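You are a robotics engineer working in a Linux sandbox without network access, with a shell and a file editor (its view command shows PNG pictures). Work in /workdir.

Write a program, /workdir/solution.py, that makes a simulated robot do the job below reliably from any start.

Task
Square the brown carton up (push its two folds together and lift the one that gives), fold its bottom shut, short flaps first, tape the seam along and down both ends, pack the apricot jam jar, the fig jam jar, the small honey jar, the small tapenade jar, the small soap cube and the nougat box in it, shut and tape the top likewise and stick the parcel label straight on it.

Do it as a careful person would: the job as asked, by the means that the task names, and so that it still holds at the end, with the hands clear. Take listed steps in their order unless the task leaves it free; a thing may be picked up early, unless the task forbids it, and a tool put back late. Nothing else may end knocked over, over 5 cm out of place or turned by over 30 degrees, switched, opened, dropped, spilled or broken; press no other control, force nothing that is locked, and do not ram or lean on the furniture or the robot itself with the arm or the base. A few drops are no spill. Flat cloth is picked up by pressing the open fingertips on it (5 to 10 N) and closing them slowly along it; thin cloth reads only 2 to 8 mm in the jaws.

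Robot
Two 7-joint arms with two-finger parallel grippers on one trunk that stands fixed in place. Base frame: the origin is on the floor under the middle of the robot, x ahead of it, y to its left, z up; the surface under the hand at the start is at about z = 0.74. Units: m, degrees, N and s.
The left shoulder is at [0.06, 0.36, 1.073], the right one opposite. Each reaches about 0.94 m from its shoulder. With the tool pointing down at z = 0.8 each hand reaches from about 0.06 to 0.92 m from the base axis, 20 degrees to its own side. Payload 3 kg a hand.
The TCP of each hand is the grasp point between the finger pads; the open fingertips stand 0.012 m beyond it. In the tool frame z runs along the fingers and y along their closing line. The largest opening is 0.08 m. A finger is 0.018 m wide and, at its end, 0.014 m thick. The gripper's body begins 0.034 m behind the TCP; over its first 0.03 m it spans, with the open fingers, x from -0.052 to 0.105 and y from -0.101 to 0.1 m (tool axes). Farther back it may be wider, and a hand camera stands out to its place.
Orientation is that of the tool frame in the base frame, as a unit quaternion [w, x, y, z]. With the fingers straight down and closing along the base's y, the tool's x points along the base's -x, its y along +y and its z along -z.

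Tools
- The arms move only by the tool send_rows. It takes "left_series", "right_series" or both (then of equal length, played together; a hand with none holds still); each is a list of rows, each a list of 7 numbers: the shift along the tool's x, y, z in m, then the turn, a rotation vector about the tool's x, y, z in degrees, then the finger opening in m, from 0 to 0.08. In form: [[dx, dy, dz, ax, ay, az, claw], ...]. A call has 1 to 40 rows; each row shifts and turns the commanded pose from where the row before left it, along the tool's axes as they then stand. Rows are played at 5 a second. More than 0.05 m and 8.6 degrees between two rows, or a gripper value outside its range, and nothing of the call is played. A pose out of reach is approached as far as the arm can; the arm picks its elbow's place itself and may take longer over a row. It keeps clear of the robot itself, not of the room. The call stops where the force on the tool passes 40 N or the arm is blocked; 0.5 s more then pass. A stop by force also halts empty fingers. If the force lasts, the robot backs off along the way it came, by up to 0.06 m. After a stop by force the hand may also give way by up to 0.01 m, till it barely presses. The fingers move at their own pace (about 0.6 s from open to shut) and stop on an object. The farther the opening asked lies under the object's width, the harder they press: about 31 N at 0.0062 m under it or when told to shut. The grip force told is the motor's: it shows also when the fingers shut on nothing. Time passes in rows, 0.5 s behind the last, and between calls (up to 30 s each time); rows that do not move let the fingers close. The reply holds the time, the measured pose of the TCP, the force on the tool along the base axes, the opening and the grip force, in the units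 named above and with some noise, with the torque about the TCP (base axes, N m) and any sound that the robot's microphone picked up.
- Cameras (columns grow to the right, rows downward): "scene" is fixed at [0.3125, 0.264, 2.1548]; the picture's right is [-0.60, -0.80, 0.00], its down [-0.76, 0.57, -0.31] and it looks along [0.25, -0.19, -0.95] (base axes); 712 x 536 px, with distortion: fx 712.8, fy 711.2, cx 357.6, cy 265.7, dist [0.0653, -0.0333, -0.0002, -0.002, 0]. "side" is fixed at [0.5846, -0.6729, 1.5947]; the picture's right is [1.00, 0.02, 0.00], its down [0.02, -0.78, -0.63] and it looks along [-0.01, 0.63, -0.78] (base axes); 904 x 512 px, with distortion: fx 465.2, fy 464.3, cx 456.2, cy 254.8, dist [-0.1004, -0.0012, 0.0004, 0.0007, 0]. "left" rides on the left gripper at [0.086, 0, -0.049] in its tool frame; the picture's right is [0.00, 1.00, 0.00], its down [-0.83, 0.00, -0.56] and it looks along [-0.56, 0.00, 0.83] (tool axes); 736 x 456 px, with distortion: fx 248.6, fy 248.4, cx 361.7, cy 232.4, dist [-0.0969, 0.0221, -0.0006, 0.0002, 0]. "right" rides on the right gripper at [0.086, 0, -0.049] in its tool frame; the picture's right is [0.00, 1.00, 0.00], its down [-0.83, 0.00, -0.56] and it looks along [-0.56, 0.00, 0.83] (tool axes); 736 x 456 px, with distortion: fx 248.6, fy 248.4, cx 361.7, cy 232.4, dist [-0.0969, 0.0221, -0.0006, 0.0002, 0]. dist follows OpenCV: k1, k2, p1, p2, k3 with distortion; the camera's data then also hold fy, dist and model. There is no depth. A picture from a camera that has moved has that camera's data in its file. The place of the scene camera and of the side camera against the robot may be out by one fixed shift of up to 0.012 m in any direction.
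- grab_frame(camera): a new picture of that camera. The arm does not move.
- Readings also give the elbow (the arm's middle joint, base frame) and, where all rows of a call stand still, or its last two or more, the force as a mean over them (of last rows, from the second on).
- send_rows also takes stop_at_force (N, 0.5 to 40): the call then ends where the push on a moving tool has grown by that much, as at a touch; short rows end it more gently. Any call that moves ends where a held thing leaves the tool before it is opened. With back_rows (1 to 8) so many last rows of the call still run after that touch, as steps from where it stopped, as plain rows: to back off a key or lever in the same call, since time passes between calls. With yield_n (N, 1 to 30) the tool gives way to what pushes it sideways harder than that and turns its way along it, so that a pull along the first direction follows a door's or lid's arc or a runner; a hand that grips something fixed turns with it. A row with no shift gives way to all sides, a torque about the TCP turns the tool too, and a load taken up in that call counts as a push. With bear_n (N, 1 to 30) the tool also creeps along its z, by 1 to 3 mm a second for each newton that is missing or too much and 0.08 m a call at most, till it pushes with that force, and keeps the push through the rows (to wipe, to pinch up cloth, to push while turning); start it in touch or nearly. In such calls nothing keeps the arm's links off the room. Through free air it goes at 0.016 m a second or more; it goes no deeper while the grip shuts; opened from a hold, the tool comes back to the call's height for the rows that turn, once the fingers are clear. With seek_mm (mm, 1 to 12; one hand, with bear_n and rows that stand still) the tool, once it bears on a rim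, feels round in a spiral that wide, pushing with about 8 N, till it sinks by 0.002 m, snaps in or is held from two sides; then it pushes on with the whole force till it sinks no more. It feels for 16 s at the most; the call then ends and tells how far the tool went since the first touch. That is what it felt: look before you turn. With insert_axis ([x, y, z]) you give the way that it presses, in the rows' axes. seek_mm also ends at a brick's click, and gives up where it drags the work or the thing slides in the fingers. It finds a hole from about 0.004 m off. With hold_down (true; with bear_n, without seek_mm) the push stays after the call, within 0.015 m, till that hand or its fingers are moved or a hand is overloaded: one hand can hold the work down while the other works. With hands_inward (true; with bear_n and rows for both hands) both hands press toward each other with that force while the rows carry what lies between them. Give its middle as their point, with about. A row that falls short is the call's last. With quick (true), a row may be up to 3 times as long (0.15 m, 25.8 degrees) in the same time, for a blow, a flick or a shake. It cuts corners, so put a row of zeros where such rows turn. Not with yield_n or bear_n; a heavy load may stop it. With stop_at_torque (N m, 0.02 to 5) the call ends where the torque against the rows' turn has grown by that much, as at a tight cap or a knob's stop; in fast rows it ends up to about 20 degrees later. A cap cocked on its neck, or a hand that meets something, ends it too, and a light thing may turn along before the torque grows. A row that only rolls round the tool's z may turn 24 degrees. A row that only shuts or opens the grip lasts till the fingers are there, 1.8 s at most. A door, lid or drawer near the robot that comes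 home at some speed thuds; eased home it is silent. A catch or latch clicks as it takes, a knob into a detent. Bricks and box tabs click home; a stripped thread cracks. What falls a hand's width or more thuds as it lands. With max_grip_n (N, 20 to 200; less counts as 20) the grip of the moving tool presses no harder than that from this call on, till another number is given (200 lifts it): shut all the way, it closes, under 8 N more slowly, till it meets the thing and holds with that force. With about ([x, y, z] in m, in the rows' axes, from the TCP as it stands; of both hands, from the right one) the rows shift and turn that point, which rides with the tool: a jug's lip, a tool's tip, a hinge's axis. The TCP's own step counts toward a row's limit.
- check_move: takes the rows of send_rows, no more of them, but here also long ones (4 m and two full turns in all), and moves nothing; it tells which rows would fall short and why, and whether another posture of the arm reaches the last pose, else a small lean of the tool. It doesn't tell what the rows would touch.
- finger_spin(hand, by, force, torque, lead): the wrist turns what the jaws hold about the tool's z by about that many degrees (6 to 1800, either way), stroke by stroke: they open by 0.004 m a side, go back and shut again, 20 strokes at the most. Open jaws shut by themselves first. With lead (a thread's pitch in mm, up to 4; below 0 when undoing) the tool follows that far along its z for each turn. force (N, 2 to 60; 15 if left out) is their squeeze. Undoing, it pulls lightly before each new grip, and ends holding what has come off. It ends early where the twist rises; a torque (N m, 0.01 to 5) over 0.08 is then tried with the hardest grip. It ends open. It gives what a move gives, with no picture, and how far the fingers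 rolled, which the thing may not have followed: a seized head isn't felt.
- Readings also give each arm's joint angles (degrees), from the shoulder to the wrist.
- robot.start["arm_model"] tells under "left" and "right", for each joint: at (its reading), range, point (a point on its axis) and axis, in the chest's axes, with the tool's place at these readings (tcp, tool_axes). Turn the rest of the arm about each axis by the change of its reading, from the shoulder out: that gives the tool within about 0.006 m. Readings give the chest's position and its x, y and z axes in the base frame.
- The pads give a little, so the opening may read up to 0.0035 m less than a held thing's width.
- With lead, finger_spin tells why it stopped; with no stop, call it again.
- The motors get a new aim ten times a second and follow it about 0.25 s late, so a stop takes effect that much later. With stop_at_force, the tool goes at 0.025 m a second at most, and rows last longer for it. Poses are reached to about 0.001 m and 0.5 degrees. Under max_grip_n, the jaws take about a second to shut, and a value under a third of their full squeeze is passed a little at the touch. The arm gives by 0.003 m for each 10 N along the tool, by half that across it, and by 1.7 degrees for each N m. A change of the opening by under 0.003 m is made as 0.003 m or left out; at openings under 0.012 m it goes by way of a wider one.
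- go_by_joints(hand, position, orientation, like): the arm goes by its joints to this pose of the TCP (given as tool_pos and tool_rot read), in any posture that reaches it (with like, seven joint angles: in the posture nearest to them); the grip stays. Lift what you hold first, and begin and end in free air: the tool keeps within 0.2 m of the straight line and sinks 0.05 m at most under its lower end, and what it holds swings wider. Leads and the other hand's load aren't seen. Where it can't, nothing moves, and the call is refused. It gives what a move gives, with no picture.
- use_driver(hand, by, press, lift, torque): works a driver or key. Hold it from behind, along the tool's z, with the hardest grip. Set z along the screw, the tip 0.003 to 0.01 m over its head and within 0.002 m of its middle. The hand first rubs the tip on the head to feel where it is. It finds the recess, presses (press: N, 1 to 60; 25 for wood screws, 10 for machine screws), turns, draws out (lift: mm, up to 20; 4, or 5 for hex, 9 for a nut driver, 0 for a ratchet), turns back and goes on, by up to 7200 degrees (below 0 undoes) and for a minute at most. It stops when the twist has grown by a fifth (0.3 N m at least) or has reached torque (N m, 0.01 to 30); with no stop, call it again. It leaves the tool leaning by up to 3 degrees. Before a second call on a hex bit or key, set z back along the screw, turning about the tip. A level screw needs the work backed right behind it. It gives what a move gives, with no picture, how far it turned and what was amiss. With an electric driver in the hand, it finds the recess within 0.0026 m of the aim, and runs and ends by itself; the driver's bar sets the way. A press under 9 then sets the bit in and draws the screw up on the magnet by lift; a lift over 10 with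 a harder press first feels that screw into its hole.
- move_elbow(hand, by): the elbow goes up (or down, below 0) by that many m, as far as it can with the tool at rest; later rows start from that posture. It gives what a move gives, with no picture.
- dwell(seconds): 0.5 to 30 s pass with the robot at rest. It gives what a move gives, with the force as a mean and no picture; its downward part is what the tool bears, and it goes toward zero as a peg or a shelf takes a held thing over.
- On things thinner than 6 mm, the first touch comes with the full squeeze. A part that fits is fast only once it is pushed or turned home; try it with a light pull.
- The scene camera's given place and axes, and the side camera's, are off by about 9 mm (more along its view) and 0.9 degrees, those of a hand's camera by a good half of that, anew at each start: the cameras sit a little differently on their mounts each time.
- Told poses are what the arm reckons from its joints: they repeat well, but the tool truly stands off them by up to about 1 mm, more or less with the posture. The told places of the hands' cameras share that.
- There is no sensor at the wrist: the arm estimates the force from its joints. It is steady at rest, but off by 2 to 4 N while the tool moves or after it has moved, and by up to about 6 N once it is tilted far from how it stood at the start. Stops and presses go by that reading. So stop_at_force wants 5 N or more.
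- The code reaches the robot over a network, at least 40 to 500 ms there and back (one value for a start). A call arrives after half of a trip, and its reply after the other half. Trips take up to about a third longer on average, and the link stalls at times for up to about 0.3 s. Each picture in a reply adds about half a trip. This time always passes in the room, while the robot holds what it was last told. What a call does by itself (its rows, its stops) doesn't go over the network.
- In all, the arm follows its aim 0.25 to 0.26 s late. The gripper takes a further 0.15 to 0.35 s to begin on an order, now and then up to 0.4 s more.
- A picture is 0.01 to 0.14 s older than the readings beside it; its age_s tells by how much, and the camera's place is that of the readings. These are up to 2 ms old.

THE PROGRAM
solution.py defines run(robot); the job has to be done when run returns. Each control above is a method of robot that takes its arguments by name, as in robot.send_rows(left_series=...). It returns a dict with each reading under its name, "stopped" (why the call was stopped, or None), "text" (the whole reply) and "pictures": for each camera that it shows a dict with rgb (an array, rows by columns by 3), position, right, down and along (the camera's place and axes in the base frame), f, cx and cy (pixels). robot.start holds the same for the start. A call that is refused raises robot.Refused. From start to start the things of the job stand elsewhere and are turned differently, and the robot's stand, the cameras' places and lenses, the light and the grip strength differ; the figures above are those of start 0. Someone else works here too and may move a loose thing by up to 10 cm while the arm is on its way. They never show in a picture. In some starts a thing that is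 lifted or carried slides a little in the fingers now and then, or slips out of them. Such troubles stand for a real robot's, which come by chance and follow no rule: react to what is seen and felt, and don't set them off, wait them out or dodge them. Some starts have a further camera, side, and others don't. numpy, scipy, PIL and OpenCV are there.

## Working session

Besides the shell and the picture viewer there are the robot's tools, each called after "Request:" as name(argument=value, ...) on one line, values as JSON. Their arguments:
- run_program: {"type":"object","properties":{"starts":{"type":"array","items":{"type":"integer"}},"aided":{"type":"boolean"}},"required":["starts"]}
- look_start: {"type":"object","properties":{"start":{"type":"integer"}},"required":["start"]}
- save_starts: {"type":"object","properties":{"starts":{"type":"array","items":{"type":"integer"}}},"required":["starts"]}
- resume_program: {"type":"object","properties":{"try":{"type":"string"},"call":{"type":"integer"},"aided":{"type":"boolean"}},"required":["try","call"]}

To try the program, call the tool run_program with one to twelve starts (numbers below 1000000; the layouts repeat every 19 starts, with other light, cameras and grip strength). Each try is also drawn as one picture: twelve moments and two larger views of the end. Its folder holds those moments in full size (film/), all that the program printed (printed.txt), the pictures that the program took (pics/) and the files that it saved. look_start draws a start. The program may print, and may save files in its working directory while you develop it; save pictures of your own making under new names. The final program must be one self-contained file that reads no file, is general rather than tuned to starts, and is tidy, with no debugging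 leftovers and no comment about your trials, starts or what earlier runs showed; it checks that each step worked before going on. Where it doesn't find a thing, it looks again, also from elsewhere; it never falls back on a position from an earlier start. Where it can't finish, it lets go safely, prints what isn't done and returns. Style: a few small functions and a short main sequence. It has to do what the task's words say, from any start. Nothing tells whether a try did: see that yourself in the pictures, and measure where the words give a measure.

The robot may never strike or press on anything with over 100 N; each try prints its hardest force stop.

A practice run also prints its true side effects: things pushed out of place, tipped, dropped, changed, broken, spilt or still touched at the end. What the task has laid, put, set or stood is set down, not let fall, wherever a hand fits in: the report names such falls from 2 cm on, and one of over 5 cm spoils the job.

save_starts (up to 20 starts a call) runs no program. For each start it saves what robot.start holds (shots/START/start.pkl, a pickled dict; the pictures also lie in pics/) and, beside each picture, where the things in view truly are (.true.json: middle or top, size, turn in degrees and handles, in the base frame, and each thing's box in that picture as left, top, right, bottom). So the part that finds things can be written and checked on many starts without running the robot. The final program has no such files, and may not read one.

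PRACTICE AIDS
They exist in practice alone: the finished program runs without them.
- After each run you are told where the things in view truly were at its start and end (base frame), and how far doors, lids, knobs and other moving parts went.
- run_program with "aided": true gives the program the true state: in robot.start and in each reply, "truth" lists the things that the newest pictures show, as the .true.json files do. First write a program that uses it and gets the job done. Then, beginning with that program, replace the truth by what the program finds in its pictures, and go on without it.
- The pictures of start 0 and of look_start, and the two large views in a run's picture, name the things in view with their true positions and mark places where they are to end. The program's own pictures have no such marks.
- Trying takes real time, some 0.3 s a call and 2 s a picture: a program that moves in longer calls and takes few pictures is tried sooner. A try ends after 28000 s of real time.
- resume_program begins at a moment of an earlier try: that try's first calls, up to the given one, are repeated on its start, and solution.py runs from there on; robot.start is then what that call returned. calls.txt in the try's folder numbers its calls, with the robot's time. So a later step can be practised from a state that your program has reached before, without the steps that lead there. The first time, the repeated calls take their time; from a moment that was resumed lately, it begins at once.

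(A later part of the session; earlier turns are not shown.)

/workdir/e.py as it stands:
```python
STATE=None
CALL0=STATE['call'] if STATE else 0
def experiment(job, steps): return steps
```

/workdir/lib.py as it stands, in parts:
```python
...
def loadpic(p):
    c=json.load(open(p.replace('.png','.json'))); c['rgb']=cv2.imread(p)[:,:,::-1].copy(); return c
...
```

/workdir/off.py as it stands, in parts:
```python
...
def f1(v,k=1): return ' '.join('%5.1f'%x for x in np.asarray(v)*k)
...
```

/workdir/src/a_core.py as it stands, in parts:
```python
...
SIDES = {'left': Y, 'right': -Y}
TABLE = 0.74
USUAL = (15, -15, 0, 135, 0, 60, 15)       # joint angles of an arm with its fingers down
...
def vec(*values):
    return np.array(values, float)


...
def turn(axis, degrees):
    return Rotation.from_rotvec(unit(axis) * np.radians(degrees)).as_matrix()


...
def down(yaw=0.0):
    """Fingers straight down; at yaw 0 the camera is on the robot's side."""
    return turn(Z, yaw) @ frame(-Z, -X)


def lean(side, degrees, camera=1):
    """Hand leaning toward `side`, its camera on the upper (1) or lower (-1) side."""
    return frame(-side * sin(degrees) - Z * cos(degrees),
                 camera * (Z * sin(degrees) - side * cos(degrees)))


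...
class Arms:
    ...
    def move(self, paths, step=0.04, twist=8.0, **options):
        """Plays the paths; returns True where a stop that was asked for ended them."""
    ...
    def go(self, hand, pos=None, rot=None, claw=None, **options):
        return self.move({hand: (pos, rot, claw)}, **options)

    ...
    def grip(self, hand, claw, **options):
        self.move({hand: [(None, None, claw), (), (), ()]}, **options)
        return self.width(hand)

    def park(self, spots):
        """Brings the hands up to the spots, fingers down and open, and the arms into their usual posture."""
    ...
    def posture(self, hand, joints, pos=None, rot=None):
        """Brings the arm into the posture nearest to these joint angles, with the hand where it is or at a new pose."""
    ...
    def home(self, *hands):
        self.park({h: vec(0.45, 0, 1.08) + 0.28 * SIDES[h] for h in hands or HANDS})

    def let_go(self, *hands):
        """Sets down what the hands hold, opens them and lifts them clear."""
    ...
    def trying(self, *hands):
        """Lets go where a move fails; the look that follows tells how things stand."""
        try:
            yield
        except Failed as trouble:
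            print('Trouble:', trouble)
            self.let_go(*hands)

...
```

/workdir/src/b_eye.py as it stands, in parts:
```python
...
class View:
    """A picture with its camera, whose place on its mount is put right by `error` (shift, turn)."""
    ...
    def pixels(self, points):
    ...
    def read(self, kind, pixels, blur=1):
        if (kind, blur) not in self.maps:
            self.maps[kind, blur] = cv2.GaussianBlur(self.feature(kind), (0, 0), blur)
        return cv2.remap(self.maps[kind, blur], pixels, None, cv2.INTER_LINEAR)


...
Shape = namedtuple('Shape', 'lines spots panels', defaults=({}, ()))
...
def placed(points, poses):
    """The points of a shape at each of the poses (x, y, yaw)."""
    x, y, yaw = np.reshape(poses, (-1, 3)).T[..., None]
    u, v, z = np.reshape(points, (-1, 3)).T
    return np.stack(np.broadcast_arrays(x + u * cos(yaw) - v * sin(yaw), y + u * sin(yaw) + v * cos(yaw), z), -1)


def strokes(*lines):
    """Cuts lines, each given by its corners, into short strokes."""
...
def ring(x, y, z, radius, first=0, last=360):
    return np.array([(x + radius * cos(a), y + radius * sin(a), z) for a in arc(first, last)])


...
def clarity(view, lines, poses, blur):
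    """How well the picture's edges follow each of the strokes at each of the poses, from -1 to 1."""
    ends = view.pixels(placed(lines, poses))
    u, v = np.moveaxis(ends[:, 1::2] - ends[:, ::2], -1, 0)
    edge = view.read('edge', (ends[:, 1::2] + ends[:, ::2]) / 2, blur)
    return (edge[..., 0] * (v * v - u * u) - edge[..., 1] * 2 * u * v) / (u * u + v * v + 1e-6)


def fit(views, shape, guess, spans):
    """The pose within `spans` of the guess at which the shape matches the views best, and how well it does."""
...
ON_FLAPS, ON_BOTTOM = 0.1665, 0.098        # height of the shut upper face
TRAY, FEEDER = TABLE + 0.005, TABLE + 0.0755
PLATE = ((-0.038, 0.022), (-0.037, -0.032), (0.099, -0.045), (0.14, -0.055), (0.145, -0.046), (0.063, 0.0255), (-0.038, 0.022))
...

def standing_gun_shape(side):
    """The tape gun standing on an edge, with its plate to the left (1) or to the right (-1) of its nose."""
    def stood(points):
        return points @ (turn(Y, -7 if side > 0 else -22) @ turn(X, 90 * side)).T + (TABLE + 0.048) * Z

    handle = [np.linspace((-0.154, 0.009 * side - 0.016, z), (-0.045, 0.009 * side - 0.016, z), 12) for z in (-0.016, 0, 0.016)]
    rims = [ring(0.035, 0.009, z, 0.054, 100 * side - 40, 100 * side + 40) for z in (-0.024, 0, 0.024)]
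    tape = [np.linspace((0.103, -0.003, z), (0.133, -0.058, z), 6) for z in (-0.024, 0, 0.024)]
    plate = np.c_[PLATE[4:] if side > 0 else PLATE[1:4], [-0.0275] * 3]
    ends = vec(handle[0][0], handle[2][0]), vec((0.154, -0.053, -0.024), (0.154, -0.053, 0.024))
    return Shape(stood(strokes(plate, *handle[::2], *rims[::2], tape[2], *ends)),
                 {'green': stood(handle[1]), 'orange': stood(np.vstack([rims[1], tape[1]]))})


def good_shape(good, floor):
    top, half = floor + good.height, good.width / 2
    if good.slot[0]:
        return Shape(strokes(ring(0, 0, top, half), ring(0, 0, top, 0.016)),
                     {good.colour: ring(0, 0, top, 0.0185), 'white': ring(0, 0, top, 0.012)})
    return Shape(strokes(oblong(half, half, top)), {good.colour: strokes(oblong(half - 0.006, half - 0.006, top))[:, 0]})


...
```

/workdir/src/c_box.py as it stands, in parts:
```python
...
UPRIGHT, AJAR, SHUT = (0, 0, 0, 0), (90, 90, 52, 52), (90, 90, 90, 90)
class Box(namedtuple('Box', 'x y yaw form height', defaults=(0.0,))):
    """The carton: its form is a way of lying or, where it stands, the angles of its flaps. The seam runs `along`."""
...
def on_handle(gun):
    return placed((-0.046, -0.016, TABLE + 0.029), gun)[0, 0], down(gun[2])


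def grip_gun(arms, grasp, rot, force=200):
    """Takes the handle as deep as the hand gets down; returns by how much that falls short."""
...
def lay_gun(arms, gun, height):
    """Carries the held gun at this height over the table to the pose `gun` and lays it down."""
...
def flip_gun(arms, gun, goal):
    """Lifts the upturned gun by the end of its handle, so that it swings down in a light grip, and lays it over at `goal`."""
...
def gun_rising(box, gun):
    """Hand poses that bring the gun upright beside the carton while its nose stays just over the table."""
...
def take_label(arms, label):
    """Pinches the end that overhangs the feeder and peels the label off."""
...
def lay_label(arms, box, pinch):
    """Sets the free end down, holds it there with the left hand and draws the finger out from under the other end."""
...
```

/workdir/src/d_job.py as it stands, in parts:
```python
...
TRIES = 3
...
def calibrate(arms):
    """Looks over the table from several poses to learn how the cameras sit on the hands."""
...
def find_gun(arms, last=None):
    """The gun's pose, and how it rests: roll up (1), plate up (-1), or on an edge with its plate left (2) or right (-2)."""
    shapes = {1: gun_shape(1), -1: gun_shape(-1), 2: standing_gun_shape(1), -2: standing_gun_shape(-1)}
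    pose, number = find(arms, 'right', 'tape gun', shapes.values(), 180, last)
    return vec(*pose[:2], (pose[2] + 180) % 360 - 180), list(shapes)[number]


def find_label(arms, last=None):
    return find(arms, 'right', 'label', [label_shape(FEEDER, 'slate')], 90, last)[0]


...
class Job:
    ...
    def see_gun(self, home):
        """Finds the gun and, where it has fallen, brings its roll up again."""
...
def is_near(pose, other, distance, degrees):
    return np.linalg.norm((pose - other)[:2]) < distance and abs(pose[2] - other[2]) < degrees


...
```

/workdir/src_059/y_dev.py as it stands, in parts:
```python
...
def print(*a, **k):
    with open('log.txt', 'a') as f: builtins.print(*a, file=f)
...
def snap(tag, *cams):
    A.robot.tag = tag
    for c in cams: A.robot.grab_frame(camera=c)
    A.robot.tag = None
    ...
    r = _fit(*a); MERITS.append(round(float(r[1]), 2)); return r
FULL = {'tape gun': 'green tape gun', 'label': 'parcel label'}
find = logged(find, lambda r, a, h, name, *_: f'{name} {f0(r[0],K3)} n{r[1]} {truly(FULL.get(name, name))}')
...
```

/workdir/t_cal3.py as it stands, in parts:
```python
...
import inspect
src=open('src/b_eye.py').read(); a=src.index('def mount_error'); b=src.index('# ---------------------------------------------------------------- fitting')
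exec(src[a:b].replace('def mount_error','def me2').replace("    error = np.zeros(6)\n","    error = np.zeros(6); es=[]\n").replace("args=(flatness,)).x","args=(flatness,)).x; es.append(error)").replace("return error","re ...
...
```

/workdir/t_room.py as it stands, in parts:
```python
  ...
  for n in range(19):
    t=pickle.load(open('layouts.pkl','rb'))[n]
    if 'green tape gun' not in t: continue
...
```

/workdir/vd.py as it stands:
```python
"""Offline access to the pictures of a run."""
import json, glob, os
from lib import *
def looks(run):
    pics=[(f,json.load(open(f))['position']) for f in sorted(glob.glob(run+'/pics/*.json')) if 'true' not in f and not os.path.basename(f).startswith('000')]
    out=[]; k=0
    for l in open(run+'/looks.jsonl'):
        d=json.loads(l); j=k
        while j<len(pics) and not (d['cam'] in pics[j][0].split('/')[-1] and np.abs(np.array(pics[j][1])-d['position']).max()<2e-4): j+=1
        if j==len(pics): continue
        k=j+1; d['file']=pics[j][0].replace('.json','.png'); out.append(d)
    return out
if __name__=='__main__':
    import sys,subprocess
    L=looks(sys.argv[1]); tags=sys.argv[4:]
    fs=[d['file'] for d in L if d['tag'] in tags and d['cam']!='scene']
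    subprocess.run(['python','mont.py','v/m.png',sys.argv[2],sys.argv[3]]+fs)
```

```bash
cd /workdir && cat > t_gun4.py <<'E'
from off import *
L={d['call']:d for d in looks('runs/059_start52') if d['cam']=='right'}
V={c:View(loadpic(L[c]['file']),vec(*L[c]['err'])) for c in (101,109,111,117,119)}
def shape(side,dy,dz,use,span=40):
    def stood(points):
        return points @ (turn(Y, -7 if side > 0 else -22) @ turn(X, 90 * side)).T + (TABLE + 0.048) * Z
    handle = [np.linspace((-0.154, dy * side - 0.016, z), (-0.045, dy * side - 0.016, z), 12) for z in (-dz, 0, dz)]
    rims = [ring(0.035, 0.009, z, 0.054, 100 * side - span, 100 * side + span) for z in (-0.024, 0, 0.024)]
    P=dict(h=handle[::2],r=rims[::2],p=[np.c_[PLATE[4:] if side > 0 else PLATE[1:4], [-0.0275] * 3]],e=[vec(handle[0][0], handle[2][0])],
       t=[np.linspace((0.103, -0.003, 0.024), (0.133, -0.058, 0.024), 6)])
    return Shape(stood(strokes(*[l for k in use for l in P[k]])),{'green': stood(handle[1]), 'orange': stood(rims[1])})
for dy,dz,use in [(0.009,0.016,'hre'),(0.009,0.016,'he'),(0.009,0.018,'he'),(0.005,0.018,'he'),(0.0,0.018,'he'),(0.005,0.02,'he'),(0.005,0.018,'hre'),(0.005,0.018,'hep')]:
    print(dy,dz,use)
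    for side in (-1,1):
        r=[fit([v],shape(side,dy,dz,use),vec(0.64,-0.177,51 if c>101 else -10),(0.04,0.04,20)) for c,v in V.items()]
        print('   ',side,*[f'{f1(turn(Z,-51)@(p-vec(.6407,-.1794,51.4))*K)} {m:.2f}|' for p,m in r])
E
python t_gun4.py
```

```text
0.009 0.016 hre
    -1  -5.9  -9.5 -63.1 0.49|  15.5  -1.4   0.7 0.59|   1.4   0.5  -0.5 0.67|   0.4   1.9   0.1 0.63|  13.9  -2.4   2.2 0.40|
    1 -14.8 -13.8 -62.3 0.47|   2.3   2.1   1.3 0.58|  23.2  -0.7  -1.1 0.66|  37.0   0.4   2.2 0.61|  -1.8   7.1  -5.2 0.44|
0.009 0.016 he
    -1 -17.9 -14.9 -64.1 0.59|  17.5   0.0   1.7 0.62|   1.3   1.1  -0.2 0.67|   0.8   2.9   0.7 0.66|  14.3  -1.6   2.6 0.42|
    1 -17.1 -16.6 -64.0 0.59|  11.3 -12.4  -5.0 0.58|  23.6   2.0   1.8 0.66|  37.3  -1.1   1.6 0.65|   2.0  -4.7  -0.9 0.35|
0.009 0.018 he
    -1 -17.6 -15.3 -63.4 0.56|  17.9   1.2   1.2 0.63|   1.4   0.4  -0.3 0.66|   0.1   3.1   0.6 0.67|  14.0  -6.2  -0.4 0.42|
    1 -17.6 -15.6 -63.4 0.57|  12.1 -11.1  -5.3 0.59|  23.7   0.7   0.1 0.67|  37.6  -2.7  -0.4 0.65|   5.3  -5.8  -2.0 0.36|
0.005 0.018 he
    -1 -13.2 -25.1 -63.9 0.55|  15.7  -0.8   0.8 0.62|  -1.4  -0.4  -0.6 0.67|  -0.0   2.4   0.8 0.67|  11.9  -7.0   0.4 0.42|
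    1 -18.1 -14.2 -63.3 0.58|  -5.0  -8.6  -4.3 0.59|  25.1   0.7   0.3 0.68|  39.0  -2.0   1.7 0.64|   3.9 -10.2  -3.2 0.35|
0.0 0.018 he
    -1 -13.4 -24.9 -63.9 0.56|  14.4  -2.3   1.2 0.62|  -3.1  -0.5  -0.6 0.67|   0.7   2.2   1.3 0.67|   9.2  -9.5   0.4 0.42|
    1 -18.8 -13.0 -63.4 0.59|  -6.4 -11.1  -4.6 0.60|  26.5   0.8   0.5 0.70|  40.5  -2.3   2.2 0.63|   2.5 -11.0  -2.2 0.35|
0.005 0.02 he
    -1 -18.9 -13.8 -62.9 0.50|  15.8  -1.6   0.1 0.62|  -1.9   5.0   2.9 0.57|  -0.3   2.2   0.8 0.64|  11.5  -4.9  -1.1 0.42|
    1 -18.9 -14.9 -63.3 0.52|  12.8 -11.5  -4.9 0.59|  24.9  -1.4  -0.4 0.63|  40.7  -3.3   0.0 0.62|   3.7 -11.0  -4.2 0.35|
0.005 0.018 hre
    -1  -5.7  -9.1 -63.2 0.46|  15.5  -1.1   0.6 0.60|  -1.0   0.1  -0.4 0.67|   0.5   1.9   0.6 0.64|  12.0  -3.8   2.4 0.39|
    1  -6.1  -6.3 -62.4 0.46|   3.5   1.3   2.8 0.55|  24.9  -0.8  -0.6 0.68|  38.6   0.0   2.9 0.60|  -2.5   6.8  -4.3 0.43|
0.005 0.018 hep
    -1 -19.4 -12.6 -63.5 0.45|  15.0  -3.0  -0.8 0.62|   7.9   0.5  -0.2 0.66|  -0.0   2.5   0.8 0.62|  12.1  -8.9  -0.6 0.42|
    1 -19.6 -14.3 -64.0 0.44|  -4.1  -5.4  -2.1 0.55|  25.2  -1.7  -0.8 0.68|  38.3  -1.8   1.6 0.59|   5.2  17.7   0.3 0.36|
```

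```bash
cd /workdir && cat > t_gun5.py <<'E'
from off import *
L={d['call']:d for d in looks('runs/059_start52') if d['cam']=='right'}
V={c:View(loadpic(L[c]['file']),vec(*L[c]['err'])) for c in (109,111,117,119)}
s=standing_gun_shape(-1); p=vec(.6407,-.1794,51.4)
np.set_printoptions(precision=1)
for c,v in V.items():
    print(c,'edges',clarity(v,s.lines,p[None],1).mean().round(2),[(k,v.read(k,v.pixels(placed(q,p)))[0].round(1)) for k,q in s.spots.items()])
    px=v.pixels(placed(s.spots['green'],p))[0].astype(int); print(v.rgb[px[::4,1],px[::4,0]].tolist())
    px=v.pixels(placed(s.spots['orange'],p))[0].astype(int); print(v.rgb[px[::3,1],px[::3,0]].tolist())
E
python t_gun5.py
```

```text
109 edges 0.77 [('green', array([0.4, 0.5, 0.5, 0.5, 0.6, 0.6, 0.6, 0.6, 0.6, 0.7, 0.7, 0.7], dtype=float32)), ('orange', array([0.5, 0. , 0. , 0.3, 0.6, 0.7, 0.9, 0.5, 0.7, 0.6, 0.4, 0.3, 0. ], dtype=float32))]
[[75, 119, 99], [71, 120, 95], [66, 117, 92]]
[[158, 97, 2], [188, 123, 39], [119, 67, 3], [162, 100, 0], [217, 176, 144]]
111 edges 0.85 [('green', array([0.5, 0.7, 0.7, 0.8, 0.8, 0.7, 0.7, 0.7, 0.7, 0.7, 0.7, 0.7], dtype=float32)), ('orange', array([0.5, 0. , 0.1, 0.4, 0.6, 0.7, 0.9, 0.4, 0.8, 0.6, 0.4, 0.3, 0. ], dtype=float32))]
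[[79, 122, 96], [61, 108, 81], [61, 114, 84]]
[[156, 96, 1], [183, 117, 26], [115, 64, 0], [161, 100, 0], [195, 136, 74]]
117 edges 0.63 [('green', array([0.3, 0.7, 0.8, 0.7, 0.7, 0.7, 0.7, 0.7, 0.7, 0.7, 0.7, 0.7], dtype=float32)), ('orange', array([0.4, 0.1, 0.3, 0.5, 0.3, 0.7, 0.8, 0.4, 0.7, 0.5, 0.2, 0. , 0. ], dtype=float32))]
[[60, 72, 52], [46, 93, 66], [48, 97, 69]]
[[142, 89, 18], [164, 103, 20], [119, 70, 4], [143, 87, 12], [177, 125, 73]]
119 edges 0.66 [('green', array([0. , 0. , 0. , 0. , 0. , 0.1, 0.1, 0.1, 0.2, 0.3, 0.4, 0.4], dtype=float32)), ('orange', array([0.2, 0. , 0. , 0. , 0.6, 0.7, 0.8, 0.6, 0.7, 0.6, 0.4, 0.3, 0. ], dtype=float32))]
[[110, 143, 140], [107, 143, 140], [87, 132, 119]]
[[164, 110, 40], [177, 123, 74], [111, 64, 4], [158, 98, 1], [184, 137, 97]]
```

```bash
cd /workdir && cat > t_gun6.py <<'E'
from off import *
L={d['call']:d for d in looks('runs/059_start52') if d['cam']=='right'}
V={c:View(loadpic(L[c]['file']),vec(*L[c]['err'])) for c in (101,109,111,115,117,119)}
def shape(side,cols):
    s=standing_gun_shape(side); return Shape(s.lines,{k:s.spots[k] for k in cols})
for cols in (['green'],[]):
  for cs in [(101,),(109,),(111,),(117,),(119,),(111,119),(109,119),(109,111),(109,115),(119,115)]:
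    r=[fit([V[c] for c in cs],shape(side,cols),vec(0.64,-0.177,51 if cs[0]>101 else -10),(0.04,0.04,20)) for side in (-1,1)]
    print(cols,cs,*[f'{f1(turn(Z,-51)@(p-vec(.6407,-.1794,51.4))*K)} {m:.2f}|' for p,m in r])
E
python t_gun6.py
```

```text
['green'] (101,)  -4.2  -6.6 -60.7 0.42| -12.0   6.5 -60.6 0.38|
['green'] (109,)  -0.9  -0.1  -0.1 0.67|   2.6   1.9   1.5 0.55|
['green'] (111,)   1.1   0.7  -0.4 0.79|   0.1  -0.5  -1.0 0.71|
['green'] (117,)   5.7   0.1  -0.6 0.69|  -2.4   2.7   1.2 0.57|
['green'] (119,)  13.4  -8.5  -1.8 0.38|  -1.7   7.0  -5.3 0.40|
['green'] (111, 119)  -0.8  -0.5   0.1 0.57|   0.9  -1.7  -0.1 0.46|
['green'] (109, 119)  -1.0  -0.5   0.0 0.52|   6.5   2.1   1.9 0.39|
['green'] (109, 111)  -0.6   0.3  -0.3 0.72|   1.3  -0.6  -0.8 0.60|
['green'] (109, 115)  -1.1   0.4   0.3 0.39|  11.3   1.5   1.7 0.30|
['green'] (119, 115)  13.3  -8.4  -1.7 0.23|  10.1  -0.4  -7.7 0.21|
[] (101,) -18.8  35.9 -70.0 0.23|  -3.2  36.6 -61.7 0.27|
[] (109,)  -2.5   0.2  -0.1 0.81|  -3.0   5.0   2.6 0.55|
[] (111,)  -0.8   0.7  -0.4 0.87|  -1.4  -0.5  -0.9 0.72|
[] (117,)   5.1   0.3  -0.6 0.67|  -2.8   2.7   1.2 0.48|
[] (119,)  -3.4  -0.3   0.3 0.79| -19.7 -13.7  -7.2 0.36|
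[] (111, 119)  -2.8   0.0   0.0 0.80|  -0.7  -0.6  -0.8 0.49|
[] (109, 119)  -3.0   0.1   0.2 0.79|  -2.0   4.7   2.7 0.42|
[] (109, 111)  -1.9   0.4  -0.2 0.84|  -1.3  -0.4  -0.9 0.58|
[] (109, 115)  -1.9   0.4   0.4 0.53|  -2.1   4.8   2.9 0.27|
[] (119, 115)  -3.8   0.1   0.7 0.52|  -2.3  -4.5  -1.7 0.18|
```

```bash
cd /workdir && python - <<'E'
def between(f,a,b,new):
    s=open(f).read(); i=s.index(a); j=s.index(b,i); open(f,'w').write(s[:i]+new+s[j:])
between('src/b_eye.py',"def standing_gun_shape","def good_shape",'''def standing_gun_shape(side):
    """The tape gun standing on an edge, with its plate to the left (1) or to the right (-1) of its nose."""
    rot, lift = turn(Y, -7 if side > 0 else -22) @ turn(X, 90 * side), (TABLE + 0.048) * Z
    handle = [np.linspace((-0.154, 0.009 * side - 0.016, z), (-0.045, 0.009 * side - 0.016, z), 12) for z in (-0.016, 0, 0.016)]
    rims = [ring(0.035, 0.009, z, 0.054, 100 * side - 40, 100 * side + 40) for z in (-0.024, 0.024)]
    plate = np.c_[PLATE[4:] if side > 0 else PLATE[1:4], [-0.0275] * 3]
    tape, nose = vec((0.103, -0.003, 0.024), (0.133, -0.058, 0.024)), vec((0.154, -0.053, -0.024), (0.154, -0.053, 0.024))
    lines = strokes(plate, tape, nose, *rims, np.vstack([handle[0][::-1], handle[2]]))
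    return Shape(lines @ rot.T + lift, {'green': handle[1] @ rot.T + lift})


''')
import pickle
L=pickle.load(open('layouts.pkl','rb'))
labs=[[*t['parcel label']['centre'][:2],t['parcel label']['yaw']+90] for t in L.values()]
open('e.py','w').write(f'''STATE=None
CALL0=0
LABS={labs}
def experiment(job, steps):
    arms=job.arms
    def look():
        calibrate(arms); job.gun=find_gun(arms)[0]; job.home=job.gun; job.box=Box(0.61,job.gun[1]+0.27,0,SHUT,ON_FLAPS); arms.go('left',vec(0.6,0.05,1.1),turn(Z,-90)@lean(-X,-30,-1))
        job.seed=int(np.argmin([np.linalg.norm(vec(*l[:2])-find_label.last[:2]) for l in LABS])) if 0 else None
    def mend():
        for _ in range(TRIES):
            job.see_gun(job.home)
            if is_near(job.gun, job.home, 0.02, 12): return
            with arms.trying('right'):
                grip_gun(arms,*on_handle(job.gun)); lay_gun(arms,job.home,0.09)
    def flip():
        print('== flip')
        with arms.trying('right'): flip_gun(arms, job.gun-0.032*turn(Z,job.gun[2])@Y, job.home)
        mend()
    def drop(k):
        print('== drop',k)
        with arms.trying('right'):
            grip_gun(arms,*on_handle(job.gun)); arms.move({{'right':gun_rising(job.box,job.gun)[:k]}},0.02,5); arms.grip('right',0.06); arms.let_go('right')
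        mend()
    def labels():
        global FEEDER
        lab=find_label(arms); n=int(np.argmin([np.linalg.norm(vec(*l[:2])-lab[:2]) for l in LABS])); FEEDER+=0.08
        k=[4,8,11,0,9,13,15,16].index(n); g=globals(); g['snap']=lambda *a:None
        for j in (k,k+8,(k+16)%19):
            line=(-0.08,0.045,-0.02)[j%3]; print('== label',j,LABS[j],line); arms.home()
            try: lay_label(arms,Box(0.575,line,(j%5-2)*1.5,SHUT,ON_BOTTOM),take_label(arms,vec(*LABS[j]))); arms.park({{h:vec(0.53,line,1.04)+0.2*s for h,s in SIDES.items()}})
            except Failed as e:
                print('LABEL FAILED',e); arms.let_go(); arms.posture('right',USUAL,vec(0.5,-0.3,1.1),down())
    def guns():
        try: flip(); drop(4); drop(5); drop(6)
        except Failed as e: print('GUN FAILED',e); snap('abort','right')
    return [('look',look),('guns',guns),('labels',labels)]
''')
E
sed -i '/job.seed=/d' e.py; ./B
```

```text
(no output)
```

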